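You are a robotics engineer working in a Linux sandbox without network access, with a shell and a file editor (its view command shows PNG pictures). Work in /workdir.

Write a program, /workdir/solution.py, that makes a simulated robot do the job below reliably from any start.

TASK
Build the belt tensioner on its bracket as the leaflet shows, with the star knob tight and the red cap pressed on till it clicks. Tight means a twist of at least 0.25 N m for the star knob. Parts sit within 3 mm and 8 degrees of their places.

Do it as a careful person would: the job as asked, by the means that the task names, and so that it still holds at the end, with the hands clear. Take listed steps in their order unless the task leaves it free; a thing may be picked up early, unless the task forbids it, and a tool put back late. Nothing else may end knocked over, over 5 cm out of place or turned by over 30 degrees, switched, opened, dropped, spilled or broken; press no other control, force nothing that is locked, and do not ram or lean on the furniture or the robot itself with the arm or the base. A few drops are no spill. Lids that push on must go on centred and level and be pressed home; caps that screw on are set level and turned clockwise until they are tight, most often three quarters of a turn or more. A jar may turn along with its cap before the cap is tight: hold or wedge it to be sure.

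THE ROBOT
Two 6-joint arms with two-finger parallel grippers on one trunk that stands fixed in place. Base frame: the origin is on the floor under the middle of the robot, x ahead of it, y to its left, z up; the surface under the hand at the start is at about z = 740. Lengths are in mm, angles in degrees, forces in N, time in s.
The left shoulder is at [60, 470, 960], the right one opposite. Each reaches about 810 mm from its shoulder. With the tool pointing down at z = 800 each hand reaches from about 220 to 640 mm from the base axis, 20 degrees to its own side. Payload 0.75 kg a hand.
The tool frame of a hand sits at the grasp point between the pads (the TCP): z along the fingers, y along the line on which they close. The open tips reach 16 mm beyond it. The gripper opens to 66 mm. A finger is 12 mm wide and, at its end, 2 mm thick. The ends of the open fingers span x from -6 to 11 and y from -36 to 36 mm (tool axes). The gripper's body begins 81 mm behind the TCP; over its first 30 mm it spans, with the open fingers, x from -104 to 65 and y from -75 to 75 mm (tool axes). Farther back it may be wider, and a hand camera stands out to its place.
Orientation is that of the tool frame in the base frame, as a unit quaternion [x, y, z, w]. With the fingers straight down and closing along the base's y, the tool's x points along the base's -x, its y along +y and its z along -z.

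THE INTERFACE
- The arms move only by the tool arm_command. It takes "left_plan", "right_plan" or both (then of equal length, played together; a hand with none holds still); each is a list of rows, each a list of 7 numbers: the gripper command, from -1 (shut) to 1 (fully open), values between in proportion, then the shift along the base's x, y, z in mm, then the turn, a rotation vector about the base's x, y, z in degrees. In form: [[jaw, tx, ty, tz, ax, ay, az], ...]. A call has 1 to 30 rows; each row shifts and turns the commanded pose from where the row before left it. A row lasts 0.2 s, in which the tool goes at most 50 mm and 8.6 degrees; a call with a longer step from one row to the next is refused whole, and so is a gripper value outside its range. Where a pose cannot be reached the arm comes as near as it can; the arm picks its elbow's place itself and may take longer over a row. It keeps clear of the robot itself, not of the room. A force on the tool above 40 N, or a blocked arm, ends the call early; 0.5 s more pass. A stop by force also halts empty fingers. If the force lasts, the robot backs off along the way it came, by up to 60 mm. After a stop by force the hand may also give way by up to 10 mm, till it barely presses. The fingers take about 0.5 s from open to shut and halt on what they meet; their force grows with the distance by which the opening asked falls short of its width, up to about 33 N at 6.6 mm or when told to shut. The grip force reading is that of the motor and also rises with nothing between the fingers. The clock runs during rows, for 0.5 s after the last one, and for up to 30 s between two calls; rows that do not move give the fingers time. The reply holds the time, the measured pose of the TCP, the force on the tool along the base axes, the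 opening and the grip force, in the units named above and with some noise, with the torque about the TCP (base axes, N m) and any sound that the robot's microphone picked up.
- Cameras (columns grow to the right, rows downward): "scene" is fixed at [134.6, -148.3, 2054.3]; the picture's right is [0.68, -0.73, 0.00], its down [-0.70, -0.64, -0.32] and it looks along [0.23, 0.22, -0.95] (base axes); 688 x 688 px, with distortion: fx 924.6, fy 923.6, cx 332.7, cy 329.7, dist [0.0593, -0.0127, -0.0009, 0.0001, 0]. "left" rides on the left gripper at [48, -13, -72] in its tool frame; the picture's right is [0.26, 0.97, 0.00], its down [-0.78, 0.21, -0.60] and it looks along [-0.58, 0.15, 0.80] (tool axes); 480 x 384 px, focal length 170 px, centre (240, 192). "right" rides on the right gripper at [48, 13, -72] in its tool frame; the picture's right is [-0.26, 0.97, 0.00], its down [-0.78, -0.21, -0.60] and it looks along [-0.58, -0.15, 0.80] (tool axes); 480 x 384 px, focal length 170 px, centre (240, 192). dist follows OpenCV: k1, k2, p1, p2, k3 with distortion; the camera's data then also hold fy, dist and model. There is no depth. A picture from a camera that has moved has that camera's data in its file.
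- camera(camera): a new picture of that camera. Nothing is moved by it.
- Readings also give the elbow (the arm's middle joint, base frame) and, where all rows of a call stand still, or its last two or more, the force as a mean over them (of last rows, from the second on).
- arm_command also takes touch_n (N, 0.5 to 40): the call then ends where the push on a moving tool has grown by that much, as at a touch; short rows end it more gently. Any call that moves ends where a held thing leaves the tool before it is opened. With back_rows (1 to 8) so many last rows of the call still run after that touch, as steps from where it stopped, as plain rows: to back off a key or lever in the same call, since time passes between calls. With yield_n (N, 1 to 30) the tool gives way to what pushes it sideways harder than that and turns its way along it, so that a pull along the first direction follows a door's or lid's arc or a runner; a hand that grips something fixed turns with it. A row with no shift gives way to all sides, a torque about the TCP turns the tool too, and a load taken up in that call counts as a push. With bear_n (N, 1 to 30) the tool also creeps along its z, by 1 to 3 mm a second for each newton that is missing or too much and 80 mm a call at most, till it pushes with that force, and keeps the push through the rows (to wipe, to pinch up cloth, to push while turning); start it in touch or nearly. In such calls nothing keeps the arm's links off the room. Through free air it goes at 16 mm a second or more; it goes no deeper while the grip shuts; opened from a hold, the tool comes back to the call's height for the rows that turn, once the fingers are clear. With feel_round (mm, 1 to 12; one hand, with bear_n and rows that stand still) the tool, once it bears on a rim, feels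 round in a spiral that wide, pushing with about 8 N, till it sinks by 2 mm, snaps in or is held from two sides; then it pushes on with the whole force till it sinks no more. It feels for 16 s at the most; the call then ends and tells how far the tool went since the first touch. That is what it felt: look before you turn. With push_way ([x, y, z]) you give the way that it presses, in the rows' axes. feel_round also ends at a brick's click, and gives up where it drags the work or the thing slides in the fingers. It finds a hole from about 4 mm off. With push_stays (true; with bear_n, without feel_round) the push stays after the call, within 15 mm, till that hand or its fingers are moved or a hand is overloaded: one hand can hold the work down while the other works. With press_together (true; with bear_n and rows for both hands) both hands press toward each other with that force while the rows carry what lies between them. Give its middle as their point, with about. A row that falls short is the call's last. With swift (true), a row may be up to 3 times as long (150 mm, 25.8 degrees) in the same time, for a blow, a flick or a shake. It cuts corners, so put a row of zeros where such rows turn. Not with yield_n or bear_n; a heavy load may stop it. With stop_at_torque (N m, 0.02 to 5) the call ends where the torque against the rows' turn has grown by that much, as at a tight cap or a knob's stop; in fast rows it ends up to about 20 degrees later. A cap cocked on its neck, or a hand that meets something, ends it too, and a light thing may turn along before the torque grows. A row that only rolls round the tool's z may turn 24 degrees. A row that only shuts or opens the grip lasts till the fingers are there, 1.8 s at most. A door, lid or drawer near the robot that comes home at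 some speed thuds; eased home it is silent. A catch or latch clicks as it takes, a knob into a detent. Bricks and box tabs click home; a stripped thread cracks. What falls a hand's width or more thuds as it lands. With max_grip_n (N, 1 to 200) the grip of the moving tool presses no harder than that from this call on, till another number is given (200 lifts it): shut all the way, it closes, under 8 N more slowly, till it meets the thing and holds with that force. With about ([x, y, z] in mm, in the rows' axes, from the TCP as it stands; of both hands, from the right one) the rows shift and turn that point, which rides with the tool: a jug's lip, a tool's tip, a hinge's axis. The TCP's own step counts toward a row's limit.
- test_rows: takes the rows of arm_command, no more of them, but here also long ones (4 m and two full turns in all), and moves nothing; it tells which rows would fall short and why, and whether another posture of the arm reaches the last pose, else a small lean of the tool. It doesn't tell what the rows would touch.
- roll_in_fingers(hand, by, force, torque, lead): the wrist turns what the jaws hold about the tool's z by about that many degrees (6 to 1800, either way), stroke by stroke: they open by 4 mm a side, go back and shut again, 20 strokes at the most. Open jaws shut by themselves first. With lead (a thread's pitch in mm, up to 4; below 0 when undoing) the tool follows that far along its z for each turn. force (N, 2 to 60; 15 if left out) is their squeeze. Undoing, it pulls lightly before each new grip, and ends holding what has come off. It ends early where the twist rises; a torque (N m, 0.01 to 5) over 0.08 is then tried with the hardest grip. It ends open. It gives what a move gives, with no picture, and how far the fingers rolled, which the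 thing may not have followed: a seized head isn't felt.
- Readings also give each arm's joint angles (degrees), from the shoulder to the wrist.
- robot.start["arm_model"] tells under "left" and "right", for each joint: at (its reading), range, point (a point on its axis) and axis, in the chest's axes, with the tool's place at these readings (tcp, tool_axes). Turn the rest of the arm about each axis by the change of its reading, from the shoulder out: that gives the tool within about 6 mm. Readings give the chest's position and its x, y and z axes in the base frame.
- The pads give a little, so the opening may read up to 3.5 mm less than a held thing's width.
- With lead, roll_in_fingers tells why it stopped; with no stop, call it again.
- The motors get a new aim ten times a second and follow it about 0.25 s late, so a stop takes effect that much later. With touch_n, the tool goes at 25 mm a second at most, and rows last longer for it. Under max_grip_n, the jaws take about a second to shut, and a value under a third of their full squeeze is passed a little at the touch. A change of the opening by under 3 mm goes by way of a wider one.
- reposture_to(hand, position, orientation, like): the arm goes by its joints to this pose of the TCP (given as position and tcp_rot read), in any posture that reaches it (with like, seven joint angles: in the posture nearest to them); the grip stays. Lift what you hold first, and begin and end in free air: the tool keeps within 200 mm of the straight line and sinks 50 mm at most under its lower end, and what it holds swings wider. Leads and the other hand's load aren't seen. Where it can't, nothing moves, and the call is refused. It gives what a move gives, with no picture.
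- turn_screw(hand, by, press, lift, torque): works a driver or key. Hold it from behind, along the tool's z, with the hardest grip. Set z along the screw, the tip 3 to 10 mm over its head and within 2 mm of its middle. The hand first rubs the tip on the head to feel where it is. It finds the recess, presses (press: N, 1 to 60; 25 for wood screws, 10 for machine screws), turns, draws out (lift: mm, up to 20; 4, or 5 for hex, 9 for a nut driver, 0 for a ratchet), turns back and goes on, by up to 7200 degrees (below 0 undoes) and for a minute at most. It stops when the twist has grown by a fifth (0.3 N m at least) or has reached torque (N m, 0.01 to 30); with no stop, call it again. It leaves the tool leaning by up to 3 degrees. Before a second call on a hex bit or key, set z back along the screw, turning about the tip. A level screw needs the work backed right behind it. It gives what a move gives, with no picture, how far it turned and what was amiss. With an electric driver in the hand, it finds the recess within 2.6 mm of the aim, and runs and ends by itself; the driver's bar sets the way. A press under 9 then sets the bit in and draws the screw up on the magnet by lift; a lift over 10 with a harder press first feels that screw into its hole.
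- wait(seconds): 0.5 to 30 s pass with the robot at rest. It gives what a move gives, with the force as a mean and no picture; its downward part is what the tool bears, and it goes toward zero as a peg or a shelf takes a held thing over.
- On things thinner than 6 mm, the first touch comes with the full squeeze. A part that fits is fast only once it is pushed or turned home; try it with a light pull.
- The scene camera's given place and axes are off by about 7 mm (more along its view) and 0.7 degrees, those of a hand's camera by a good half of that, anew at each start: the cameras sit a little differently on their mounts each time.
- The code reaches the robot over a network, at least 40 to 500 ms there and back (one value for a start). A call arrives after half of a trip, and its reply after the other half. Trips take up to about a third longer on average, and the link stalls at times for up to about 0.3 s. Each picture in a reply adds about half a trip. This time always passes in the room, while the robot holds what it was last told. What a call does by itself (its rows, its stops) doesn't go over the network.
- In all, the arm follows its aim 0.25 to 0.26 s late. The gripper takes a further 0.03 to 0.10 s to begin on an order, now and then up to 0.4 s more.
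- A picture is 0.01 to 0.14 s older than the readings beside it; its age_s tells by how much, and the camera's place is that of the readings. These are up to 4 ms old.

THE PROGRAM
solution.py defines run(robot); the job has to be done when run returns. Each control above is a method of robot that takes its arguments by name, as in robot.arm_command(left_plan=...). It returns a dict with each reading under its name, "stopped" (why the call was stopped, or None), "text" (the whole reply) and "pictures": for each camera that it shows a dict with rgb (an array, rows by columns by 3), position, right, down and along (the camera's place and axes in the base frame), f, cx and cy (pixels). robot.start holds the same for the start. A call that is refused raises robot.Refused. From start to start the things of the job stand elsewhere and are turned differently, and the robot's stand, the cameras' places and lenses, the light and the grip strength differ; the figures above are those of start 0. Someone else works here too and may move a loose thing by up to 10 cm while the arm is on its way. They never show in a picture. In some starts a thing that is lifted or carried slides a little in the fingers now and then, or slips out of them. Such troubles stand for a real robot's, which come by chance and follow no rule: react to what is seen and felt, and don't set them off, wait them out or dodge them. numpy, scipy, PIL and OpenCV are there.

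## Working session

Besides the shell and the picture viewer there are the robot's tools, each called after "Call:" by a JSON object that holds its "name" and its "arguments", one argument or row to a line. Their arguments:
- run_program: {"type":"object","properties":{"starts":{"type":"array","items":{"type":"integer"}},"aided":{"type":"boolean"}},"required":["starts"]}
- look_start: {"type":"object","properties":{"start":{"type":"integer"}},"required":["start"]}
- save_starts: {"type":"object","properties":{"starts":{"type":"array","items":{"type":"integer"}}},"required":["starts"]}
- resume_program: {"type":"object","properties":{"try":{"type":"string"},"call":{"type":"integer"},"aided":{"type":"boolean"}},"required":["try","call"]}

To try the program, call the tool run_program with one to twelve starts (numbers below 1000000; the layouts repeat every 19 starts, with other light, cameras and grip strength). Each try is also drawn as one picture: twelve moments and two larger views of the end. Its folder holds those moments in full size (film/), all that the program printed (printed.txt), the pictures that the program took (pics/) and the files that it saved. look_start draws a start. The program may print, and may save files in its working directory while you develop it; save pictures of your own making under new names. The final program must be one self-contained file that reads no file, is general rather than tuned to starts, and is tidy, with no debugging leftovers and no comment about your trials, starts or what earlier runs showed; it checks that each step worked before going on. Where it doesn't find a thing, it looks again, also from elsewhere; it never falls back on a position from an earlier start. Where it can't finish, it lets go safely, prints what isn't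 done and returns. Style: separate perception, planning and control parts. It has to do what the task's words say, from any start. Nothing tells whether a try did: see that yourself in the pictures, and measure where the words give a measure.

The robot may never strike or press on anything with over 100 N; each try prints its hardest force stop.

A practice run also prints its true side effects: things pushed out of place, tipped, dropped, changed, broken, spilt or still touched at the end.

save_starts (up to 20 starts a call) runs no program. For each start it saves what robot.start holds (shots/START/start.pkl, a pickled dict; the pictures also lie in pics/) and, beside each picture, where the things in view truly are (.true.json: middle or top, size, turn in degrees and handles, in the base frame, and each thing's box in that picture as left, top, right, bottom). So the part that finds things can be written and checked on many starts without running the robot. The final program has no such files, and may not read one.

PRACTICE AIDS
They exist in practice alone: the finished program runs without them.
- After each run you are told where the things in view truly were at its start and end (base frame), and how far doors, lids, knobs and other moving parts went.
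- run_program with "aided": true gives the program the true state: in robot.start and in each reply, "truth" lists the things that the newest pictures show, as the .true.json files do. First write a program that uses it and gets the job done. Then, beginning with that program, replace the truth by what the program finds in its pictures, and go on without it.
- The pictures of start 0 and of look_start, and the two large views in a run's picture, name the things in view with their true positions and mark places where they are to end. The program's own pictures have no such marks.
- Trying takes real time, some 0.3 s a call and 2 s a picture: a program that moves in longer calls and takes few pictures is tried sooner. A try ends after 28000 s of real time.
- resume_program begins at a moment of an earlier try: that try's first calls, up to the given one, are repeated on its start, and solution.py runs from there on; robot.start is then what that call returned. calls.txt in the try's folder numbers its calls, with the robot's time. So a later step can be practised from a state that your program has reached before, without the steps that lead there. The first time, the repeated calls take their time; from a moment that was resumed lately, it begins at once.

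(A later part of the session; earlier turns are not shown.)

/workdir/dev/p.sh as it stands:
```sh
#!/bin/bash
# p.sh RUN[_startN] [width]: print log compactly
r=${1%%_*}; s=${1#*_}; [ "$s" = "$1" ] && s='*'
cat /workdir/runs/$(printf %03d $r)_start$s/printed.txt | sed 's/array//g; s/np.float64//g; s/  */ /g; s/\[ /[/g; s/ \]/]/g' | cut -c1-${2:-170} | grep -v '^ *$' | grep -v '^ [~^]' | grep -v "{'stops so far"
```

```bash
cd /workdir && cat src/90_job.py; dev/p.sh 40_331 220 | sed -n '/star knob$/,/searched/p' | head -40
```

```text
# =====================================================================================
# The job: mounting the parts
# =====================================================================================

TIGHT = 0.25  # N m
FREE_TURN, MOST_TURN = 1400.0, 2700.0  # a little short of the length of the knob's thread, and well beyond it
LIGHT_PUSH, HARD_PUSH = 10.0, 24.0  # how far the command may lie beyond a loose part, and beyond the cap
MOST_PROUD = 3.0  # how far above its seat a part may seem to be
ATTEMPTS = 8  # at one step


class Thread:
    """How far the knob has been turned down the stud, and the twists that this took."""

    def __init__(self):
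        self.turned, self.twists = 0.0, []

    @property
    def height(self):
        return BENCH + STUD_TOP - 0.5 - THREAD_PITCH * self.turned / 360

    def _loads(self):
        """The twists beyond that of running free."""
        return np.array(self.twists) - min(0.1, np.median(self.twists[:5] or [0.0]))

    def runs_free(self, further):
        return self.turned + further < FREE_TURN and (self._loads()[-1:] < TIGHT / 2).all()

    def is_tight(self):
        """Whether more than one twist has passed the measure, by a fair margin in all."""
        margins = np.maximum(self._loads() - TIGHT, 0.0)
        return np.count_nonzero(margins) > 1 and margins.sum() > TIGHT / 2


class Job:
    def __init__(self, robot):
        self.bench, self.sounds = Bench(), []
        self.hands = [Hand(robot, name, self.sounds) for name in ("left", "right")]
        self.carried_for = None  # the last step whose part has been on its way to its post
        self.thread = Thread()
        self.scout = Scout(robot, self.hands, self.bench)
        self.porter = Porter(self.scout)

    def able_hands(self):
        return [hand for hand in self.hands if hand.calibrated]

    def clicked(self):
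        """Whether the cap was heard to click home, and not to come off again."""
        return [sound for sound in self.sounds if sound in ("snap", "click", "pop")][-1:] in (["snap"], ["click"])

    def take_aim(self, hand, step, goal):
        """Measures the held part and its post in one picture; gives the part's goal anew."""
        sight, mounted = hand.look(), self.bench.mounted
        sight.gauge_bracket(self.bench.bracket, hulls_of(mounted + [hand.held]))
        note('bracket', fits(), difference(sight.tool @ hand.hold, hand.held.frame)[:3])
        self.porter.check_hold(hand, sight)
        if step.on_axle:
            self.gauge_arm(sight, mounted[2:] + [hand.held])
        return pose(self.bench.place_of(step)[:3, 3], goal[:3, :3])

    def gauge_arm(self, sight, hiding):
        arm = self.bench.mounted[1]
        frame = sight.measure(arm, EDGES_OF, (0.5, 0.5, 0.2, 0.1, 0.1, 0.7), hiding=hulls_of(hiding))
        note('arm', fits(), None if frame is None else difference(frame, arm.frame))
        if frame is not None:
            arm.frame = levelled(frame, arm.position[2])

    def lower(self, hand, goal, entry, floor):
        """Lets the held part down its post, wiggling it where it sticks; tells whether it got down."""
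        part = hand.held
        level = shifted(hand.tool, np.r_[goal[:2, 3], 0.0] - part.position)
        steer, stalls, height = 0.4 * (part.position[:2] - goal[:2, 3]), 0, part.position[2]
        for count in range(30):
            before, off = part.position[2], apart(goal[:3, 3], part.position)
            if before < floor + 1.2 + min(3.0, 1.5 * stalls) or stalls > 5:
                break
            aiming = count < 4 and before > entry + 2.5 and off > 1.0 and not stalls
            stride = 3.0 if aiming else 14.0 if before < entry - 5 and not stalls else 8.0
            centre = np.r_[steer, max(before - stride, floor - 4.5) - 0.5 * stalls]
            wiggle = [rot_z(angle)[:, 0] * (0.4 + 0.4 * stalls) for angle in range(0, 360, 60) if stalls]
            for aside in wiggle:
                hand.queue_lines([shifted(level, centre + aside)], 3.0)
            hand.push([shifted(level, centre)], 3.0)
            steer = np.clip(steer + 0.5 * (goal[:2, 3] - part.position[:2]), -4.0, 4.0)
            stalls = stalls + 1 if height - part.position[2] < 1.0 and not aiming else 0
            height = min(height, part.position[2])
            note('down', centre[2] - floor, part.position - np.r_[goal[:2, 3], floor], hand.force)
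        return part.position[2] < floor + 5.0

    def start_thread(self, hand, goal):
        """Turns the knob on the stud's end; tells whether it then holds against a light pull."""
        turned = [nudged(hand.tool, np.r_[-5.0 * UP, -angle * UP], goal[:3, 3])
                  for angle in np.linspace(0.0, CATCH_TURN, 7)]
        hand.push(turned, 6.0)
        before, self.thread = hand.tool, Thread()
        hand.push([shifted(before, 9.0 * UP)], 3.0)
        note('pull', hand.tool[2, 3] - before[2, 3], hand.force)
        return hand.tool[2, 3] - before[2, 3] < 4.5

    def press(self, hand, most):
        """Pushes down ever harder, till the cap clicks or the hand is that far behind its command."""
        start = hand.tool
        for push in np.arange(6.0, 90.0, 3.0):
            if self.clicked() or push - (start[2, 3] - hand.tool[2, 3]) > most:
                break
            if not hand.push([shifted(start, -push * UP)], 3.0):
                break
            note('press', push, hand.tool[:3, 3] - start[:3, 3], hand.force)

    def seat(self, hand, step, goal):
        """Brings the held part down its post and lets go of it."""
        part = hand.held
        floor = BENCH + {KNOB: STUD_TOP - 0.5, CAP: step.seat + 1.5}.get(step.kind, step.seat + step.fall)

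        def tool_over(height):
            return shifted(goal, (step.entry + height - step.seat) * UP) @ inverse(hand.hold)

        hand.travel(hand.calibration.joints(tool_over(19.0)), self.bench.posts())
        goal = self.take_aim(hand, step, goal)
        for attempt in range(6):
            hand.settle(tool_over(8.0), 3.0, 6.0)
            goal = self.take_aim(hand, step, goal)
            off = difference(part.frame, goal)
            if attempt % 2 == 0 and max(length(off[:2]), length(off[3:5])) > 2.5:
                continue
            note('off', difference(part.frame, goal))
            snapshot('aligned')
            if self.lower(hand, goal, BENCH + step.entry, floor) and (step.kind is not KNOB
                                                                      or self.start_thread(hand, goal)):
                break
            hand.queue_slack()
            hand.queue_rise(BENCH + step.entry + 9 - part.position[2])
            hand.send()
        else:
            raise Trouble(f"the {step.kind.name} does not go on")
        if step.kind is CAP:
            self.press(hand, HARD_PUSH)
        self.porter.release(hand, max(step.entry + BENCH - floor, step.kind.height) - hand.grip.handle.floor + 12)
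        part.frame = levelled(pose(goal[:3, 3], part.frame[:3, :3]), goal[2, 3])
        return part

    def stroke(self, hand, knob, tools):
        """Turns the knob along the poses till it is tight or the fingers slide; gives the poses passed."""
        thread = self.thread
        piece = len(tools) if thread.runs_free(STROKE_STEP * len(tools)) else 3
        hand.settle(tools[0], 2.5, 10.0, 2)
        hand.queue_gap(0.0, 2)
        for first in range(1, len(tools), piece):
            passed = tools[:first + piece]
            hand.push(passed[first:], ROW_SHIFT)
            thread.turned += STROKE_STEP * (len(passed) - first)
            note('turned', thread.turned, hand.twist(knob.position), hand.gap, hand.force, difference(hand.tool, passed[-1]))
            if hand.gap < KNOB.handle.width - 7:
                raise Trouble("the star knob is not between the fingers")
            thread.twists.append(hand.twist(knob.position))
            if thread.is_tight() or apart(hand.tool[:3, 3], passed[-1][:3, 3]) > 4:
                break
        return passed

    def tighten(self, knob):
        """Turns the knob down stroke by stroke."""
        grips = plan_stroke(self.able_hands(), knob, self.bench.posts(knob))
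        if not grips:
            raise Trouble("no hand can turn the star knob")
        hand, thread, passed = grips[0].hand, self.thread, []
        note('stroke', hand.name, grips[0].lean, len(grips))
        self.scout.engage(hand)
        posts = np.vstack([self.bench.posts(knob), (*knob.position[:2], KNOB.radius, BENCH + STUD_TOP + KNOB.height)])
        hand.travel(hand.calibration.joints(shifted(grips[0].tool(knob.frame), 30.0 * UP)), posts)
        hand.look().gauge_bracket(self.bench.bracket, hulls_of(self.bench.mounted + [knob]))
        note('bracket', fits())
        while not thread.is_tight() and thread.turned < MOST_TURN:
            proud = max(0.0, thread.height - knob.position[2])
            deeper = min(4.0, max(0.0, thread.turned - 1900.0) / 100)
            hand.queue_slack()
            hand.queue_gap(KNOB.handle.width + 15.0, 2)
            hand.queue_lines(passed[::-1])
            passed = self.stroke(hand, knob, [shifted(grip.tool(knob.frame), (proud - deeper) * UP) for grip in grips])
        self.porter.release(hand, 30.0)
        if not thread.is_tight():
            self.thread = Thread()
            raise Trouble("the star knob does not get tight")

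    def standing_proud(self, part, step):
        """How far a part that has been let go stands above its seat, or None if it is not seen on its post."""
        hand = min(self.able_hands(), key=lambda hand: hand.distance(part.position) + 200 * hand.parked)
        post = cylinder_points(0.0, 0.0, POST_RADIUS, step.entry - step.seat - step.kind.height)
        hiding = [part.position + step.kind.height * UP + post] * int(post[-1, 2] > 0)
        spread = (0.6, 0.6, 8.0, 5.0 if step.kind is ARM else 1.0, 1.0, 0.01 if step.kind.round else 10.0)
        turns = [yaw * UP for yaw in ((-15, 0, 15, 30) if step.kind is KNOB else (0,))]
        for height, short in ((60.0, 90.0), (50.0, 50.0)):
            sight = self.scout.look_at(hand, part.middle, step.entry + height, short)
            sight.gauge_bracket(self.bench.bracket, hulls_of(self.bench.mounted + [part]))
            for lift in np.arange(0.0, step.entry - step.seat + 1, 12.0):
                lifted = Part(part.kind, shifted(part.frame, lift * UP))
                frame = sight.measure(lifted, MOUNTED_EDGES_OF, spread, 8, turns, [] if lift else hiding)
                note('seated', fits(2), None if frame is None else difference(frame, part.frame), truth_of(part.kind.name))
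                if frame is not None and frame[2, 3] > part.position[2] - 5:
                    return Part(part.kind, frame).middle[2] - part.middle[2]
        return None

    def tamp(self, part, step, proud):
        """Presses a part down its post with the fingertips; gives how proud it then feels."""
        grip = plan_press(self.able_hands(), part, self.bench.posts(part))
        if not grip:
            raise Trouble(f"no hand can press on the {part.kind.name}")
        hand, tool = grip.hand, grip.tool(part.frame)
        above = max(proud, step.entry - step.seat - part.kind.height)
        self.scout.engage(hand)
        hand.queue_gap(grip.handle.width)
        hand.travel(hand.calibration.joints(shifted(tool, (above + 30) * UP)), self.bench.posts(part))
        hand.look().gauge_bracket(self.bench.bracket, hulls_of(self.bench.mounted + [part]))
        for height in above, proud:
            hand.settle(shifted(tool, (height + 4) * UP), 1.2, 8.0)
        self.press(hand, HARD_PUSH if part.kind is CAP else LIGHT_PUSH)
        proud = hand.tool[2, 3] - tool[2, 3]
        note('EVENT tamped', proud)
        self.porter.release(hand, above - proud + 20)
        return proud

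    def mount(self, step):
        """Gets a step's part onto its post, unless it is there already, and makes sure that it is home."""
        part = Part(step.kind, self.bench.place_of(step))
        if self.carried_for is not step or self.standing_proud(part, step) is None:
            hand, goal = self.porter.fetch(step)
            self.carried_for = step
            self.sounds.clear()
            part = self.seat(hand, step, goal)
        if step.kind is KNOB:
            snapshot('tighten')
            self.tighten(part)
        proud = self.standing_proud(part, step)
        if proud is None:
            raise Trouble(f"the {step.kind.name} is not to be seen on its post")
        if step.kind is CAP and not self.clicked():
            self.tamp(part, step, proud)
            if not self.clicked():
                raise Trouble("the retaining cap has not clicked")
        if step.kind not in (KNOB, CAP) and proud > MOST_PROUD and self.tamp(part, step, proud) > MOST_PROUD:
            raise Trouble(f"the {step.kind.name} is stuck on its post")
        self.bench.mount(part)

    def make_safe(self, hand):
        """Ends a hand's push, lifts it and puts down what it holds."""
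        for _ in range(ATTEMPTS):
            with contextlib.suppress(Trouble):
                hand.mishaps.append(hand.joints)
                hand.drop_queue()
                hand.queue_slack()
                if not hand.held:
                    hand.queue_gap(min(FULL_GAP, hand.gap + 17.0), 2)
                hand.queue_rise(20.0)
                hand.send()
                if hand.held:
                    self.porter.put_down(hand, plan_set_down(hand, self.bench.posts()))
                return

    def run(self):
        troubles = collections.Counter()
        while len(self.bench.mounted) < len(STEPS) and ATTEMPTS not in troubles.values():
            step = STEPS[len(self.bench.mounted)]
            snapshot(step.kind.name)
            try:
                self.scout.survey()
                self.mount(step)
            except Trouble as trouble:
                print(f"Trouble: {trouble}.")
                snapshot('trouble')
                troubles[step] += 1
                self.bench.refuted.clear()
                for hand in self.hands:
                    if not hand.parked:
                        self.make_safe(hand)
        for hand in self.hands:
            with contextlib.suppress(Trouble):
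                self.scout.park(hand)
        undone = [step.kind.name for step in STEPS[len(self.bench.mounted):]]
        print(f"Not done: fitting the {', '.join(undone)}." if undone else "The tensioner is built.")


def run(robot):
    Job(robot).run()
== call 97 real 213s: star knob
[97] plan star knob left (32, 210, ([506.25, 101.88, 777.5]), (0.2))
[99] locate star knob 90/90 [420.76 -45.62 740.] [0.41 -0.46 0.64 -0.01 -0.01 1.71] [([435.0, -53.0, 752.0], [740.0, 763.0], 85.0, 0)]
[99] plan star knob left (32, 210, ([506.25, 101.88, 777.5]), (0.21))
[101] locate star knob 90/90 [421.16 -46.08 740.64] [-0.28 0.21 0.5 -0.01 -0. 0.03] [([435.0, -53.0, 752.0], [740.0, 763.0], 85.0, 0)]
[104] at grip [-0.6 0.9 -0.89 0.54 0.13 0.13]
[105] closed 35.8 22.5 [-0.6 0.4 -1.1 0.43 0.14 0.1]
[107] hold 72/72 35.8 [-0.06 -0.14 1.07 -0.02 0.46 -0.03]
 ! 108 arm_command {'stopped': 'stopped in row 9 (left hand): the held thing left the tool; the commanded pose is now the measured one', 'stopped in row 9 (left hand)': 'the held thing left the tool; the commanded pose i
Trouble: the star knob has slipped out of the fingers.
== call 108 real 232s: trouble
== call 109 real 234s: star knob
[111] overview [506.25 101.88] [('bearing', ([392., 195.])), ('bearing', ([427., -139.])), ('cap', ([501., 204.])), ('spacer', ([614., -59.])), ('idler', ([512., -133.]))]
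[113] seated 151/151 5/72 None [([430.0, 85.0, 755.0], [732.0, 778.0], 35.0, 52)]
[115] seated 201/201 16/72 None [([430.0, 85.0, 755.0], [732.0, 778.0], 35.0, 52)]
[117] searched [475.91 42.05 833.64] [('bearing', ([392., 195.])), ('bearing', ([427., -139.])), ('cap', ([501., 204.])), ('spacer', ([614., -59.])), ('idler', ([512., -133.])), ('knob', ([418., 95.]))]
== call 155 real 339s: star knob
[157] overview [506.25 101.88] [('bearing', ([392., 195.])), ('bearing', ([427., -139.])), ('cap', ([501., 204.])), ('spacer', ([614., -59.])), ('idler', ([512., -133.]))]
[159] seated 116/116 7/41 None [([430.0, 85.0, 755.0], [732.0, 778.0], 35.0, 52)]
[161] seated 183/183 14/72 None [([430.0, 85.0, 755.0], [732.0, 778.0], 35.0, 52)]
[163] searched [417.71 95.24 751.5] [('bearing', ([392., 195.])), ('bearing', ([427., -139.])), ('cap', ([501., 204.])), ('spacer', ([614., -59.])), ('idler', ([512., -133.])), ('knob', ([417., 94.]))]
== call 201 real 434s: star knob
[203] overview [506.25 101.88] [('bearing', ([392., 195.])), ('bearing', ([427., -139.])), ('cap', ([501., 204.])), ('spacer', ([614., -59.])), ('idler', ([512., -133.]))]
[205] seated 116/116 4/44 None [([430.0, 85.0, 755.0], [732.0, 778.0], 35.0, 52)]
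[207] seated 185/185 13/72 None [([430.0, 85.0, 755.0], [732.0, 778.0], 35.0, 52)]
[209] searched [417.42 94.36 751.5] [('bearing', ([392., 195.])), ('bearing', ([427., -139.])), ('cap', ([501., 204.])), ('spacer', ([614., -59.])), ('idler', ([512., -133.])), ('knob', ([418., 94.]))]
== call 247 real 532s: star knob
[249] overview [506.25 101.88] [('bearing', ([392., 195.])), ('bearing', ([427., -139.])), ('cap', ([501., 204.])), ('spacer', ([614., -59.])), ('idler', ([512., -133.]))]
[251] seated 117/117 6/46 None [([430.0, 85.0, 755.0], [732.0, 778.0], 35.0, 52)]
[253] seated 207/207 12/72 None [([430.0, 85.0, 755.0], [732.0, 778.0], 35.0, 52)]
[255] searched [418.09 94.36 751.5] [('bearing', ([392., 195.])), ('bearing', ([427., -139.])), ('cap', ([501., 204.])), ('spacer', ([614., -59.])), ('idler', ([512., -133.])), ('knob', ([417., 95.]))]
== call 293 real 624s: star knob
[295] overview [506.25 101.88] [('bearing', ([392., 195.])), ('bearing', ([427., -139.])), ('cap', ([501., 204.])), ('spacer', ([614., -59.])), ('idler', ([512., -133.]))]
[297] seated 118/118 5/53 None [([430.0, 85.0, 755.0], [732.0, 778.0], 35.0, 52)]
[299] seated 185/185 17/72 None [([430.0, 85.0, 755.0], [732.0, 778.0], 35.0, 52)]
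[301] searched [417.12 95.07 751.5] [('bearing', ([392., 195.])), ('bearing', ([427., -139.])), ('cap', ([501., 204.])), ('spacer', ([614., -59.])), ('idler', ([512., -133.])), ('knob', ([418., 94.]))]
== call 339 real 713s: star knob
[341] overview [506.25 101.88] [('bearing', ([392., 195.])), ('bearing', ([427., -139.])), ('cap', ([501., 204.])), ('spacer', ([614., -59.])), ('idler', ([512., -133.]))]
[343] seated 114/114 4/42 None [([430.0, 85.0, 755.0], [732.0, 778.0], 35.0, 52)]
[345] seated 207/207 8/72 None [([430.0, 85.0, 755.0], [732.0, 778.0], 35.0, 52)]
```

```bash
cd /workdir && ls runs | wc -l; grep -a -H "slipped\|does not lie right" runs/*/printed.txt | cut -c1-140; cat dev/util.py dev/hook.py dev/show.py
```

```text
116
runs/034_start102/printed.txt:Trouble: the flanged bush has slipped out of the fingers.
runs/034_start47/printed.txt:Trouble: the tensioner arm has slipped out of the fingers.
runs/035_start211/printed.txt:Trouble: the flanged idler has slipped out of the fingers.
runs/035_start212/printed.txt:Trouble: the sealed bearing has slipped out of the fingers.
runs/035_start47/printed.txt:Trouble: the tensioner arm has slipped out of the fingers.
runs/035_start47/printed.txt:Trouble: the flanged idler has slipped out of the fingers.
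runs/037_start300/printed.txt:Trouble: the flanged bush has slipped out of the fingers.
runs/037_start304/printed.txt:Trouble: the flanged idler has slipped out of the fingers.
runs/038_start311/printed.txt:Trouble: the flanged idler has slipped out of the fingers.
runs/038_start319/printed.txt:Trouble: the flanged idler has slipped out of the fingers.
runs/040_start313/printed.txt:Trouble: the clamp washer has slipped out of the fingers.
runs/040_start330/printed.txt:Trouble: the flanged idler does not lie right in the fingers.
runs/040_start331/printed.txt:Trouble: the star knob has slipped out of the fingers.
runs/040_start332/printed.txt:Trouble: the clamp washer has slipped out of the fingers.
import numpy as np, cv2, pickle, json
def proj(p,P):
    P=np.asarray(P,float)-p['position']
    x=P@p['right'];y=P@p['down'];z=P@p['along']; x=x/z;y=y/z
    if 'dist' in p:
        k1,k2,p1,p2,k3=p['dist']; r=x*x+y*y; g=1+k1*r+k2*r*r+k3*r**3
        x,y=x*g+2*p1*x*y+p2*(r+2*x*x),y*g+p1*(r+2*y*y)+2*p2*x*y
    return np.stack([p['f']*x+p['cx'],p.get('fy',p['f'])*y+p['cy']],-1)
def ortho(p,z,x0,x1,y0,y1,s=1):
    X,Y=np.meshgrid(np.arange(x1,x0,-s),np.arange(y1,y0,-s),indexing='ij')
    uv=proj(p,np.stack([X,Y,X*0+z],-1)).astype(np.float32)
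    return cv2.remap(p['rgb'],uv[...,0],uv[...,1],cv2.INTER_CUBIC)
def truth(i):
    T={}
    for j in ([i,19] if i%19==0 else [i]):
      for c in ['scene','left','right']:
        for t in json.load(open(f'/workdir/shots/{j%19 if j!=19 else 19}/pics/000_{c}.true.json'))['things']:
            T[(t['name'],tuple(t['centre']))]=t
    return list(T.values())
def grid(ims,n):
    ims=list(ims)
    while len(ims)%n: ims.append(np.zeros_like(ims[0]))
    return np.vstack([np.hstack(ims[i:i+n]) for i in range(0,len(ims),n)])
def folder(run):
    import glob
    r,_,s=str(run).partition('_'); return glob.glob(f'/workdir/runs/{int(r):03d}_start{s or "*"}')[0]
def load(run): return pickle.load(open(folder(run)+'/log.pkl','rb'))
# ---- development hook
import pickle, io, base64, time, traceback, zlib
np.set_printoptions(linewidth=200, suppress=True, precision=2)
LOG = []; FITS = []
class ROBOT: n = 0; truth = None; t0 = 0
class Proxy:
    def __init__(s, r): s.r = r; s.start = r.start; s.Refused = r.Refused; s.n = globals().get('FIRST_CALL', 0); s.t0 = time.time(); s.truth = None; s.last = r.start
    def __getattr__(s, name):
        def call(**k):
            o = getattr(s.r, name)(**k); s.n += 1
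            H = {h.name: dict(command=h.command.copy(), aim=h.aim.copy(), drag=h.lag.drag.copy(), friction=h.lag.friction.copy(), pressing=h.pressing, errors=h.calibration.errors.copy()) for h in JOB.hands} if 'JOB' in globals() else {}
            LOG.append((s.n, name, k, o, H))
            if 'truth' in o: s.truth = o['truth']
            if 'left_position' in o: s.last = o
            ex = {a: b for a, b in o.items() if not a.startswith(('left_', 'right_', 'chest', 'text', 'truth', 'pict', 'time_s', 'taken')) and 'allow' not in a and 'so far' not in a and b is not None}
            if ex: print('  !', s.n, name, ex)
            return o
        return call
class _P(pickle.Pickler):
    def persistent_id(s, o):
        if isinstance(o, Proxy): return ('robot', '')
        if isinstance(o, Kind): return ('kind', o.name)
        if o is AXLE_HANDLE: return ('class', 'AXLE_HANDLE')
        if isinstance(o, type) and o.__module__ == Kind.__module__ and globals().get(o.__name__) is o: return ('class', o.__name__)
class _U(pickle.Unpickler):
    def persistent_load(s, p):
        return ROBOT if p[0] == 'robot' else globals()[p[1]] if p[0] == 'class' else [k for k in EDGES_OF if k.name == p[1]][0]
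def freeze(o):
    f = io.BytesIO(); _P(f).dump(o); return f.getvalue()
def thaw(b): return _U(io.BytesIO(b)).load()
SNAPS = {}
def snapshot(tag):
    SNAPS[ROBOT.n] = freeze(JOB); print(f'== call {ROBOT.n} real {time.time() - ROBOT.t0:.0f}s: {tag}')
def note(*a): print(f'[{ROBOT.n}]', *[round(x, 2) if isinstance(x, float) else x.ravel() if isinstance(x, np.ndarray) else x for x in a])
def fits(n=1): return ' '.join(f"{f['matched']}/{f['shown']}" for f in FITS[-n:])
def listing(parts): return [(p.kind.name.split()[-1], p.middle[:2].round()) for p in parts]
def truth_of(name):
    return [(t['centre'], t['foot_top_z'], t['yaw'], t['tilt']) for t in (ROBOT.truth or []) if t['name'] == name]
_refine = EdgeFit.refine
def _logged(s, *a, **k):
    _refine(s, *a, **k); tr = s._trace(s.unknowns, s.hidden); off, ok = tr.search(2) if len(tr.points) else (np.zeros(0), np.zeros(0, bool)); c = s.view(s.unknowns)
    FITS.append(dict(n=ROBOT.n, model=s.model.__name__, pixels=tr.pixels, off=off, ok=ok, matched=s.matched, shown=s.shown, hidden=np.packbits(s.hidden), view=c.frame, focal=c.focal, centre=c.centre, camera=s.picture.camera.frame, sd=np.sqrt(np.diag(s.covariance))))
    return s
EdgeFit.refine = _logged
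def run(robot):
    global ROBOT, JOB
    ROBOT = Proxy(robot); LOG.append((ROBOT.n, 'start', {}, robot.start, {}))
    try:
        JOB = thaw(zlib.decompress(base64.b64decode(STATE))) if 'STATE' in globals() else Job(ROBOT)
        globals().get('experiment', Job.run)(JOB)
    except Exception:
        traceback.print_exc(file=__import__('sys').stdout)
    finally:
        snapshot('end'); pickle.dump(dict(log=LOG, fits=FITS, snaps=SNAPS), open('log.pkl', 'wb'))
    if globals().get('QUIET', True): print(' ' * 3000)
"""show.py RUN [calls...] [z=3] [half=70] [n=4] [raw=1]: pictures with fit overlays"""
import sys,glob; sys.path.insert(0,'/workdir/dev')
from util import *
opt=dict(z=3,half=75,n=4,raw=0,cx=240,cy=170); items=[]; run=None
for a in sys.argv[1:]:
    if '=' in a: k,v=a.split('='); opt[k]=int(v)
    elif run is None or a[0]=='r': run=a.lstrip('r')
    else: items.append((run,int(a)))
Ls={}; ims=[]; z=opt['z']; h=opt['half']
for run,n in items:
    if run not in Ls: Ls[run]=load(run)
    L=Ls[run]; o=[l for l in L['log'] if l[0]==n][0][3]; rgb=list(o['pictures'].values())[0]['rgb']
    im=cv2.resize(rgb[:,:,::-1],None,fx=z,fy=z,interpolation=cv2.INTER_CUBIC); txt=f'{run}:{n}'
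    for f in L['fits']:
        if f['n']!=n: continue
        txt+=f" {f['model'][:3]} {f['matched']}/{f['shown']}"
        if opt['raw']: continue
        for p,o,k in zip(f['pixels'],f['off'],f['ok']): cv2.circle(im,tuple(int(v) for v in np.round((p+.5)*z-.5)),1,(255,0,255) if k and abs(o)<.8 else (0,0,255) if k else (0,255,255),-1)
    if h: im=im[max(0,opt['cy']-h)*z:(opt['cy']+h)*z,max(0,opt['cx']-h)*z:(opt['cx']+h)*z].copy()
    cv2.putText(im,txt,(3,14),0,.5,(0,0,0),3);cv2.putText(im,txt,(3,14),0,.5,(0,255,255)); ims.append(im)
cv2.imwrite('view/a.png',grid(ims,min(opt['n'],len(ims))))
```

```bash
cd /workdir && cat src/40_pictures.py src/45_edges.py
```

```text
# =====================================================================================
# Perception: cameras, and finding things by colour
# =====================================================================================

LIGHT, GREEN, RED, BLUE, GOLD, WHITE = range(6)
CHANNELS = np.array([(0.299, 0.587, 0.114), (-0.5, 1.0, -0.5), (1.0, -1.0, 0.0),
                     (-1.0, 0.0, 0.9), (1.0, 0.0, -0.6), (1.0, 0.0, 0.0)], np.float32)
BENCH_COLOUR = np.array([125.0, 160.0, 130.0], np.float32)
COLOURED_BODY = {
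    **{kind: cylinder_points(0.0, 0.0, kind.radius, kind.height, 24) for kind in (WASHER, IDLER, CAP)},
    SPACER: cylinder_points(0.0, 0.0, 8.5, SPACER.height),
    BUSH: np.vstack([cylinder_points(0.0, 0.0, 16.0, 5.5, 24), cylinder_points(0.0, 0.0, 9.5, BUSH.height)]),
    KNOB: np.vstack([cylinder_points(0.0, 0.0, 18.5, 10.0, 24) + 12 * UP, cylinder_points(0.0, 0.0, 9.0, 12.0)]),
    BEARING: cylinder_points(0.0, 0.0, 13.0, 0.0, 24) + BEARING.height * UP,
    ARM: np.array(list(itertools.product(ARM_X, (-17.0, 17.0), (0.0, ARM_THICKNESS))))}


@dataclass
class Camera:
    frame: np.ndarray
    focal: np.ndarray
    centre: np.ndarray
    distortion: np.ndarray = None

    @classmethod
    def of(cls, shot):
        axes = Rotation.from_matrix(np.array([shot["right"], shot["down"], shot["along"]]).T)
        return cls(pose(shot["position"], axes.as_matrix()),
                   np.array([shot["f"], shot.get("fy", shot["f"])]),
                   np.array([shot["cx"], shot["cy"]]) - 0.5, shot.get("dist"))

    @property
    def eye(self):
        return self.frame[:3, 3]

    def depth(self, points):
        return (points - self.eye) @ self.frame[:3, 2]

    def project(self, points):
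        local = (points - self.eye) @ self.frame[:3, :3]
        flat = local[..., :2] / np.maximum(local[..., 2:], 1.0)
        if self.distortion is not None:
            square = np.minimum((flat ** 2).sum(-1, keepdims=True), 1.5)
            flat = flat * (1 + self.distortion[0] * square + self.distortion[1] * square ** 2)
        return flat * self.focal + self.centre

    def slide(self, points, z):
        """The points moved along their lines of sight to the height z."""
        return self.eye + (points - self.eye) * (z - self.eye[2]) / (points[..., 2:] - self.eye[2])


class Picture:
    def __init__(self, shot):
        self.rgb = np.asarray(shot["rgb"], np.float32)
        self.channels = [np.ascontiguousarray(self.rgb @ weights) for weights in CHANNELS]
        self.size = np.array(self.rgb.shape[1::-1])
        self.camera = Camera.of(shot)

    def cover(self, hulls, margin):
        """The mask of the pixels that convex sets of points hide, widened by a margin."""
        mask = np.zeros(self.rgb.shape[:2], np.uint8)
        for points in hulls:
            points = points[self.camera.depth(points) > 5.0]
            if len(points) > 2:
                corners = np.clip(self.camera.project(points), -4000, 4000).round().astype(np.int32)
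                cv2.fillConvexPoly(mask, cv2.convexHull(corners), 1)
        return cv2.dilate(mask, disc(margin)) > 0


def disc(radius):
    return cv2.getStructuringElement(cv2.MORPH_ELLIPSE, (2 * radius + 1, 2 * radius + 1))


@dataclass
class Patch:
    """A patch of one colour on the bench."""
    centre: np.ndarray
    sides: tuple
    yaw: float
    area: float
    cells: tuple
    on_bench: float  # the share of its surroundings that is bare bench or bracket


class PlanView:
    """A picture laid flat on the bench and sorted into the colours of the parts."""
    CELL, LEVEL = 1.25, BENCH + PLATE_TOP

    def __init__(self, picture, hidden, area=WORK_AREA):
        self.camera, self.corner = picture.camera, np.array([area[0], area[2]])
        x, y = np.meshgrid(np.arange(area[0], area[1], self.CELL),
                           np.arange(area[2], area[3], self.CELL), indexing="ij")
        self.points = np.dstack([x, y, np.full_like(x, self.LEVEL)])
        pixels = self.camera.project(self.points).astype(np.float32)
        rgb = cv2.GaussianBlur(cv2.remap(picture.rgb, pixels, None, cv2.INTER_LINEAR), (0, 0), 0.6)
        self.seen = cv2.remap((~hidden).astype(np.uint8), pixels, None, cv2.INTER_NEAREST) > 0
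        sample = rgb[self.seen][::7]
        greenish = sample[(sample @ CHANNELS[GREEN] > 0.1 * sample[:, 1]) & (sample[:, 1] > 95)]
        gains = BENCH_COLOUR / np.median(greenish if len(greenish) else [BENCH_COLOUR], axis=0)
        brightest = 255 * gains.min()
        rgb = np.minimum(rgb * gains, brightest)
        red, green, blue = cv2.split(rgb)
        self.light = rgb @ CHANNELS[LIGHT]
        self.red = self.seen & (red > 1.13 * green + 5) & (green - blue < 0.2 * red) & (red > 80)
        self.gold = (self.seen & (green - blue > np.where(green < brightest, 0.24, 0.14) * red)
                     & (red > 0.97 * green) & (red > 70))
        self.blue = self.seen & (blue > 1.6 * red) & (blue > 1.15 * green) & (blue > 70)
        self.green = self.seen & (green > 1.08 * red + 5) & (green > 1.05 * blue + 5) & (green > 55)
        self.dark = self.seen & (rgb.max(-1) < 108) & ~(self.red | self.gold | self.blue | self.green)
        self.grey = self.seen & ~(self.red | self.gold | self.blue | self.dark | self.green)
        self.white = self.grey & (self.light > min(180.0, 0.88 * brightest))
        self.ground = self.green.copy()

    def patches(self, mask, smallest, largest, opening=0, rim=9):
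        mask = ndimage.binary_fill_holes(cv2.morphologyEx(mask.astype(np.uint8), cv2.MORPH_CLOSE, disc(1)))
        labels, _ = ndimage.label(cv2.morphologyEx(mask.astype(np.uint8), cv2.MORPH_OPEN, disc(opening)))
        for number, box in enumerate(ndimage.find_objects(labels), 1):
            inside = np.pad(labels[box] == number, rim).astype(np.uint8)
            area = inside.sum() * self.CELL ** 2
            if not smallest <= area <= largest:
                continue
            round_it = cv2.dilate(inside, disc(rim)) > cv2.dilate(inside, disc(5))
            ground = np.pad(self.ground, rim)[tuple(slice(span.start, span.stop + 2 * rim) for span in box)]
            cells = np.argwhere(inside) + (box[0].start - rim, box[1].start - rim)
            centre, (first, second), yaw = cv2.minAreaRect(cells.astype(np.float32))
            yield Patch(np.r_[self.corner + self.CELL * np.array(centre), self.LEVEL],
                        tuple(self.CELL * (side + 1) for side in sorted((first, second))),
                        yaw if first > second else yaw + 90.0, area, tuple(cells.T), ground[round_it].mean())

    def bracket(self):
        """The bracket's frame, or None."""
        for patch in self.patches(self.grey, 12000, 20000, opening=25):
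            if abs(patch.sides[0] - 91) < 9 and abs(patch.sides[1] - 172) < 12 and patch.on_bench > 0.4:
                return pose((patch.centre[0], patch.centre[1] - np.mean(PLATE_Y), BENCH))
        return None

    def backdrop(self):
        """Upright cylinders (x, y, radius, top) that fill the leaflet's stand and the carton beside it."""
        posts = []
        for mask, width, height in (self.white, LEAFLET_WIDTH, 10.0), (self.gold, CARTON_WIDTH, CARTON_HEIGHT):
            for patch in self.patches(mask, 8 * width, math.inf, opening=4):
                hull = cv2.convexHull(self.points[patch.cells][:, :2].astype("f"))
                corners = cv2.approxPolyDP(hull, 3.0, True)[:, 0].astype(float)
                left, right = max(zip(corners, np.roll(corners, -1, 0)), key=lambda ends: ends[0][1] - ends[1][1])
                seen = apart(left, right)
                if seen < width / 3 or left[0] < np.mean(WORK_AREA[:2]):
                    continue
                foot = pose(np.r_[right, BENCH], rot_z(heading(left - right) - 90.0))
                if self.bareness(apply(foot, (0.0, -30.0, 0.0))) < self.bareness(apply(foot, (0.0, seen + 30, 0.0))):
                    foot = foot @ pose((0.0, min(0.0, seen - width), 0.0))
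                for back, along in itertools.product((10, 30, 50, 75), np.linspace(10, max(seen, width) - 10, 20)):
                    posts.append((*apply(foot, (back, along, 0.0))[:2], 15.0, BENCH + height + 2.5 * back))
        return posts

    def bareness(self, point):
        """The share of the bench round a point that is seen to be empty."""
        near = np.linalg.norm(self.points[..., :2] - point[:2], axis=-1) < 28.0
        return self.green[near].sum() / max(1, near.sum())

    def parts(self, bracket):
        """The loose parts in view, those that stand out most clearly first."""
        x, y, _ = np.moveaxis(self.points - bracket[:3, 3], -1, 0)
        plate = (abs(x) < PLATE_X[1] + 3) & (y > PLATE_Y[0] - 3) & (y < PLATE_Y[1] + 3)
        self.ground = self.green | (plate & self.grey)
        white = self.white
        if (plate & self.grey).any():
            white = white & ~(plate & (self.light < 1.15 * np.median(self.light[plate & self.grey])))
        found = [(ARM, patch) for patch in self.patches(self.blue, 2500, 12000)]
        found += [(BUSH, patch) for patch in self.patches(self.gold, 350, 2500)]
        for patch in self.patches(self.red, 150, 1800):
            core = np.linalg.norm(self.points[patch.cells] - patch.centre, axis=1) < 6.0
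            found.append((CAP if core.any() and self.red[patch.cells][core].mean() > 0.8 else BEARING, patch))
        for patch in self.patches(self.dark, 100, 3500, opening=3):
            found.append((KNOB if patch.sides[0] > 28.5 else SPACER, patch))
        for mask in white, self.grey & ~plate:
            for patch in self.patches(mask, 500, 9000, opening=6):
                if (self.red | self.gold)[patch.cells].mean() < 0.05 or patch.sides[0] > 46:
                    found.append((IDLER if patch.sides[0] > 46 else WASHER, patch))
        found.sort(key=lambda entry: -entry[1].on_bench)
        parts = [self._part(kind, patch, BENCH + PLATE_TOP * (plate[patch.cells].mean() > 0.6))
                 for kind, patch in found if patch.on_bench > (0.62 if kind is SPACER else 0.45)]
        parts = [part for part in parts if part]
        by_size = sorted(parts, key=lambda part: -part.kind.radius)
        return [part for part in parts if all(apart(part.middle, other.position) > other.kind.radius
                                              for other in by_size[:by_size.index(part)])]

    def _rectangle(self, frame, points):
        """The middle and the sides of the patch that a body would make."""
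        centre, sides, _ = cv2.minAreaRect(self.camera.slide(apply(frame, points), self.LEVEL)[:, :2].astype("f"))
        return np.r_[centre, self.LEVEL], np.sort(sides)

    def _openness(self, hole):
        near = np.linalg.norm(self.points - hole, axis=-1) < 9.5
        return (self.dark | self.green)[near].sum() - self.light[near].sum() / 100

    def _part(self, kind, patch, z):
        """The part that would make a patch, with or without its walls; None if the size is wrong."""
        ways = []
        for yaw in (0, 180) if kind is ARM else (0,):
            frame, body = pose(np.r_[patch.centre[:2], z], rot_z(patch.yaw + yaw)), COLOURED_BODY[kind]
            for points in body, body[body[:, 2] == body[:, 2].max()] if kind in (WASHER, IDLER) else body:
                for _ in range(2):
                    centre, sides = self._rectangle(frame, points)
                    frame = shifted(frame, patch.centre - centre)
                excess = (patch.sides - sides) / (6.0 + np.array([0.08, 0.16]) * sides)
                hole = self.camera.slide(frame[:3, 3] + kind.height * UP, self.LEVEL)
                ways.append((-self._openness(hole) if kind is ARM else 0, abs(excess - 0.2).max(), frame))
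        _, misfit, frame = min(ways, key=lambda way: way[:2])
        return Part(kind, frame) if misfit < 1.0 else None
# =====================================================================================
# Perception: measuring things by their edges
#
# An edge sample is a row of ten numbers: a point, the way the edge runs, the way its
# colour channel rises across it, and that channel.
# =====================================================================================

EDGE_NOISE = 0.5  # pixels, for one sample
FAINTEST_EDGE = np.array([7.0, 2.5, 5.0, 5.0, 5.0, 5.0])  # grey levels per pixel, by channel


def line_edge(start, end, rising, channel, count):
    start, span = np.array(start, float), np.subtract(end, start)
    shares = (np.arange(count)[:, None] + 0.5) / count
    return np.c_[start + span * shares, np.tile(np.r_[span / length(span), rising, channel], (count, 1))]


def ring_edge(centre, radius, rising, channel, count, lobes=0.0):
    """A level ring, perhaps with six lobes; rising is +1 where the channel rises outward."""
    angles = np.linspace(0.0, 2 * math.pi, count, endpoint=False)[:, None]
    spokes = np.hstack([np.cos(angles), np.sin(angles), 0 * angles])
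    radii = radius + lobes * np.cos(6 * angles)
    along = np.cross(UP, spokes) - spokes * 6 * lobes * np.sin(6 * angles) / radii
    return np.c_[centre + radii * spokes, along, rising * np.cross(along, UP), np.full(count, channel)]


def facing(edges, eye):
    """Which samples of an anticlockwise upper rim have their wall turned toward the eye."""
    return ((eye - edges[:, :3]) * np.cross(edges[:, 3:6], UP)).sum(1) > 0


def outline(rim, bottom, eye):
    """The silhouette of an upright prism, given its upper rim."""
    edges = rim.copy()
    edges[facing(rim, eye), 2] = bottom
    return edges


def beside_post(edges, eye, x, y, radius, top):
    """The samples that an upright post does not hide."""
    start, sight = edges[:, :2] - (x, y), eye - edges[:, :3]
    nearest = -(start * sight[:, :2]).sum(1) / ((sight[:, :2] ** 2).sum(1) + 1e-9)
    share = np.clip(nearest, 0.0, np.maximum(0.0, (top - edges[:, 2]) / sight[:, 2]))
    return edges[np.linalg.norm(start + share[:, None] * sight[:, :2], axis=1) > radius + 1.0]


def box_rim(xs, ys, z, rising, channel, step=4.0, margin=1.5):
    corners = np.array([(xs[0], ys[0], z), (xs[1], ys[0], z), (xs[1], ys[1], z), (xs[0], ys[1], z)])
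    sides = []
    for start, end in zip(corners, np.roll(corners, -1, axis=0)):
        along = (end - start) / length(end - start)
        sides.append(line_edge(start + margin * along, end - margin * along, rising * np.cross(along, UP),
                               channel, max(4, round(length(end - start) / step))))
    return np.vstack(sides)


def bracket_edges(eye):
    plate = box_rim(PLATE_X, PLATE_Y, PLATE_TOP - 1.4, 1, GREEN, margin=5.0)
    label = box_rim((-40.7, -29.35), (-77.2, -12.85), PLATE_TOP + 0.2, -1, LIGHT, step=3.2)
    bolts = [ring_edge((x, y, 12.9), 4.76, -1, LIGHT, 18) for x in (-34.05, 34.05) for y in (-119.05, 29.05)]
    collar = ring_edge((0.0, -PIN_AT, COLLAR_TOP), 6.8, -1, LIGHT, 24)
    stud = ring_edge((0.0, 0.0, STUD_TOP), 2.9, -1, LIGHT, 12)
    return np.vstack([plate[~facing(plate, eye)], label, collar, stud] + bolts)


def bush_edges(eye):
    flange = ring_edge(5.5 * UP, BUSH.radius, -1, GOLD, 48)
    sleeve = ring_edge(BUSH.height * UP, 8.9, -1, GOLD, 36)
    return np.vstack([beside_post(flange, eye, 0.0, 0.0, 9.5, BUSH.height), sleeve[facing(sleeve, eye)],
                      ring_edge(BUSH.height * UP, 6.0, 1, LIGHT, 28)])


def arm_edges(eye):
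    bar = outline(box_rim(ARM_X, (-17.05, 17.05), ARM_THICKNESS, -1, BLUE, step=2.5), 0.0, eye)
    holes = [ring_edge((0.0, 0.0, ARM_THICKNESS), 10.25, 1, LIGHT, 28),
             ring_edge((PIN_AT, 0.0, ARM_THICKNESS), 3.35, 1, LIGHT, 10)]
    return np.vstack([beside_post(np.vstack([bar] + holes), eye, AXLE_AT, 0.0, POST_RADIUS, 63.0),
                      ring_edge((AXLE_AT, 0.0, 62.2), 4.5, -1, LIGHT, 20)])


def washer_edges(eye):
    return np.vstack([ring_edge(WASHER.height * UP, 16.3, -1, WHITE, 48),
                      ring_edge(WASHER.height * UP, 4.58, 1, LIGHT, 24)])


def knob_outline(eye):
    return outline(ring_edge(21.0 * UP, 17.6, 1, LIGHT, 72, lobes=1.85), 12.0, eye)


def knob_edges(eye):
    return np.vstack([knob_outline(eye), ring_edge(KNOB.height * UP, 4.1, 1, LIGHT, 18)])


def spacer_outline(eye):
    return outline(ring_edge(SPACER.height * UP, SPACER.radius, 1, LIGHT, 40), 0.0, eye)


def spacer_edges(eye):
    return np.vstack([spacer_outline(eye), ring_edge(SPACER.height * UP, 6.4, 1, LIGHT, 24)])


def see_through(radius, top, eye):
    """The bright opening of a dark part's bore, once the part is off the bench."""
    edges = ring_edge(top * UP, radius, -1, LIGHT, 24)
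    edges[~facing(edges, eye), 2] = 0.0
    sight = eye - edges[:, :3]
    crossing = edges[:, :3] + sight * (top - 2 * edges[:, 2:3]) / sight[:, 2:]
    return edges[np.linalg.norm(crossing[:, :2], axis=1) < radius]


def lifted_knob_edges(eye):
    return np.vstack([knob_outline(eye), see_through(4.1, KNOB.height, eye)])


def lifted_spacer_edges(eye):
    return np.vstack([spacer_outline(eye), see_through(6.4, SPACER.height, eye)])


def bearing_edges(eye):
    return np.vstack([ring_edge(10.0 * UP, 15.6, -1, WHITE, 36), ring_edge(10.6 * UP, 13.0, -1, RED, 36),
                      ring_edge(10.6 * UP, 9.0, 1, RED, 28), ring_edge(10.0 * UP, 6.35, 1, LIGHT, 24)])


def idler_edges(eye):
    return np.vstack([ring_edge(IDLER.height * UP, IDLER.radius, -1, WHITE, 64),
                      ring_edge(IDLER.height * UP, 16.3, 1, LIGHT, 48)])


def cap_edges(eye):
    return outline(ring_edge(14.0 * UP, 12.7, -1, RED, 56), 0.0, eye)


def lifted_cap_edges(eye):
    return ring_edge(14.5 * UP, 12.3, -1, RED, 56)


EDGES_OF = {BUSH: bush_edges, ARM: arm_edges, WASHER: washer_edges, KNOB: knob_edges,
            SPACER: spacer_edges, BEARING: bearing_edges, IDLER: idler_edges, CAP: cap_edges}
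LIFTED_EDGES_OF = {**EDGES_OF, KNOB: lifted_knob_edges, SPACER: lifted_spacer_edges, CAP: lifted_cap_edges}
MOUNTED_EDGES_OF = {**EDGES_OF, KNOB: knob_outline, SPACER: spacer_outline}


class Trace:
    """Edge samples as a camera would show them."""

    def __init__(self, picture, camera, edges, hidden=None):
        pixels = camera.project(edges[:, :3])
        shown = (camera.depth(edges[:, :3]) > 10.0) & ((pixels > 4) & (pixels < picture.size - 5)).all(1)
        if hidden is not None:
            columns, rows = pixels[shown].round().astype(int).T
            shown[shown] = ~hidden[rows, columns]
        self.picture, self.points, self.pixels = picture, edges[shown, :3], pixels[shown]
        self.channels = edges[shown, 9].astype(int)
        along, rising = (camera.project(self.points + 0.1 * edges[shown, first:first + 3]) - self.pixels
                         for first in (3, 6))
        self.along = along / (np.linalg.norm(along, axis=1, keepdims=True) + 1e-9)
        normals = self.along[:, ::-1] * (1, -1)
        self.normals = normals * np.sign((normals * rising).sum(1, keepdims=True))

    def search(self, reach):
        """How far along its normal the picture shows each sample, and whether it does."""
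        steps = np.arange(-reach - 2, reach + 2.01, 0.5)
        profiles = np.zeros((len(self.pixels), len(steps)))
        for channel, aside in itertools.product(np.unique(self.channels), (-1, 0, 1)):
            chosen = self.channels == channel
            places = (self.pixels + aside * self.along)[chosen, None] + steps[:, None] * self.normals[chosen, None]
            profiles[chosen] += cv2.remap(self.picture.channels[channel], places.astype(np.float32), None,
                                          cv2.INTER_CUBIC, borderMode=cv2.BORDER_REPLICATE) / 3
        slopes = (profiles[:, 4:] - profiles[:, :-4] + profiles[:, 3:-1] - profiles[:, 1:-3]) / 3
        before, middle, after, steps = slopes[:, :-2], slopes[:, 1:-1], slopes[:, 2:], steps[3:-3]
        merit = np.where((middle >= before) & (middle > after), middle * np.exp(-0.5 * (steps / reach) ** 2), 0)
        best = np.arange(len(merit)), merit.argmax(1)
        bend = np.minimum(before[best] - 2 * middle[best] + after[best], -1e-6)
        return (steps[best[1]] + 0.25 * (before[best] - after[best]) / bend,
                (merit[best] > 0) & (middle[best] > FAINTEST_EDGE[self.channels]))

    def best_shift(self, slopes, span):
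        """The merit and the size of the shift within the span that matches the picture best."""
        merit = np.zeros((2 * span + 1, 2 * span + 1), np.float32)
        for (column, row), normal, channel in zip(self.pixels.round().astype(int), self.normals, self.channels):
            window = slopes[channel][row:row + 2 * span + 1, column:column + 2 * span + 1]
            merit += np.maximum(0.0, window @ normal) ** 2
        return merit.max(), np.array(np.unravel_index(merit.argmax(), merit.shape))[::-1] - span


class EdgeFit:
    """Finds the unknowns at which a model's edges lie on those of a picture.

    model(eye) gives the edge samples; view(unknowns) gives the camera in the model's frame.
    Beforehand the unknowns are zero, with the given covariance.
    """

    def __init__(self, picture, hidden, model, view, covariance):
        self.picture, self.hidden, self.model, self.view = picture, hidden, model, view
        self.prior = self.covariance = covariance
        self.unknowns = np.zeros(len(covariance))
        self.shown = self.matched = 0

    @property
    def support(self):
        """The share of the samples in view that the picture bears out."""
        return self.matched / max(self.shown, 1)

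    def _trace(self, unknowns, hidden):
        camera = self.view(unknowns)
        return Trace(self.picture, camera, self.model(camera.eye), hidden)

    def _jacobian(self, unknowns, points):
        here = self.view(unknowns).project(points)
        return np.dstack([(self.view(unknowns + step).project(points) - here) / 1e-3
                          for step in 1e-3 * np.eye(len(unknowns))])

    def sweep(self, span, trials=None):
        """Sets the unknowns roughly, by sliding each trial across the picture."""
        trials = [self.unknowns] if trials is None else trials
        traces = [self._trace(trial, None) for trial in trials]
        slopes = {}
        for channel in set(np.concatenate([trace.channels for trace in traces])):
            slope = np.dstack(np.gradient(cv2.GaussianBlur(self.picture.channels[channel], (0, 0), 1.5))[::-1])
            slope /= np.linalg.norm(slope, axis=2, keepdims=True) + 0.8 * FAINTEST_EDGE[channel]
            slopes[channel] = np.pad(slope * ~self.hidden[..., None], ((span, span), (span, span), (0, 0)))
        shifts = [trace.best_shift(slopes, span) for trace in traces]
        best = int(np.argmax([merit for merit, _ in shifts]))
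        if shifts[best][0] > 0:
            jacobian = self._jacobian(trials[best], traces[best].points).reshape(-1, len(self.unknowns))
            wanted = np.tile(shifts[best][1], len(traces[best].points))
            self.unknowns = trials[best] + np.linalg.solve(
                jacobian.T @ jacobian + np.linalg.inv(self.prior), jacobian.T @ wanted)
        return self

    def refine(self, reaches=(5, 3, 2, 2)):
        """Robust least squares on the edges found within ever smaller reaches."""
        count = len(self.unknowns)
        information = np.eye(count + 1) / 0.3 ** 2  # the last unknown: how far glare moves all edges
        information[:count, :count] = np.linalg.inv(self.prior)
        for reach in reaches:
            trace = self._trace(self.unknowns, self.hidden)
            self.shown, self.matched = len(trace.points), 0
            if self.shown < 6:
                break
            offsets, found = trace.search(reach)
            offsets = offsets[found]
            jacobian = np.einsum("ij,ijk->ik", trace.normals, self._jacobian(self.unknowns, trace.points))
            jacobian = np.c_[jacobian[found], np.ones(len(offsets))]
            misses = offsets
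            for _ in range(5):
                weighted = jacobian.T / (1 + (misses / (0.25 * reach)) ** 2) / EDGE_NOISE ** 2
                covariance = np.linalg.inv(weighted @ jacobian + information)
                step = covariance @ (weighted @ offsets - information[:, :count] @ self.unknowns)
                misses = offsets - jacobian @ step
            self.unknowns, self.covariance = self.unknowns + step[:count], covariance[:count, :count]
            self.matched = int((abs(misses) < 0.8).sum())
        return self
```

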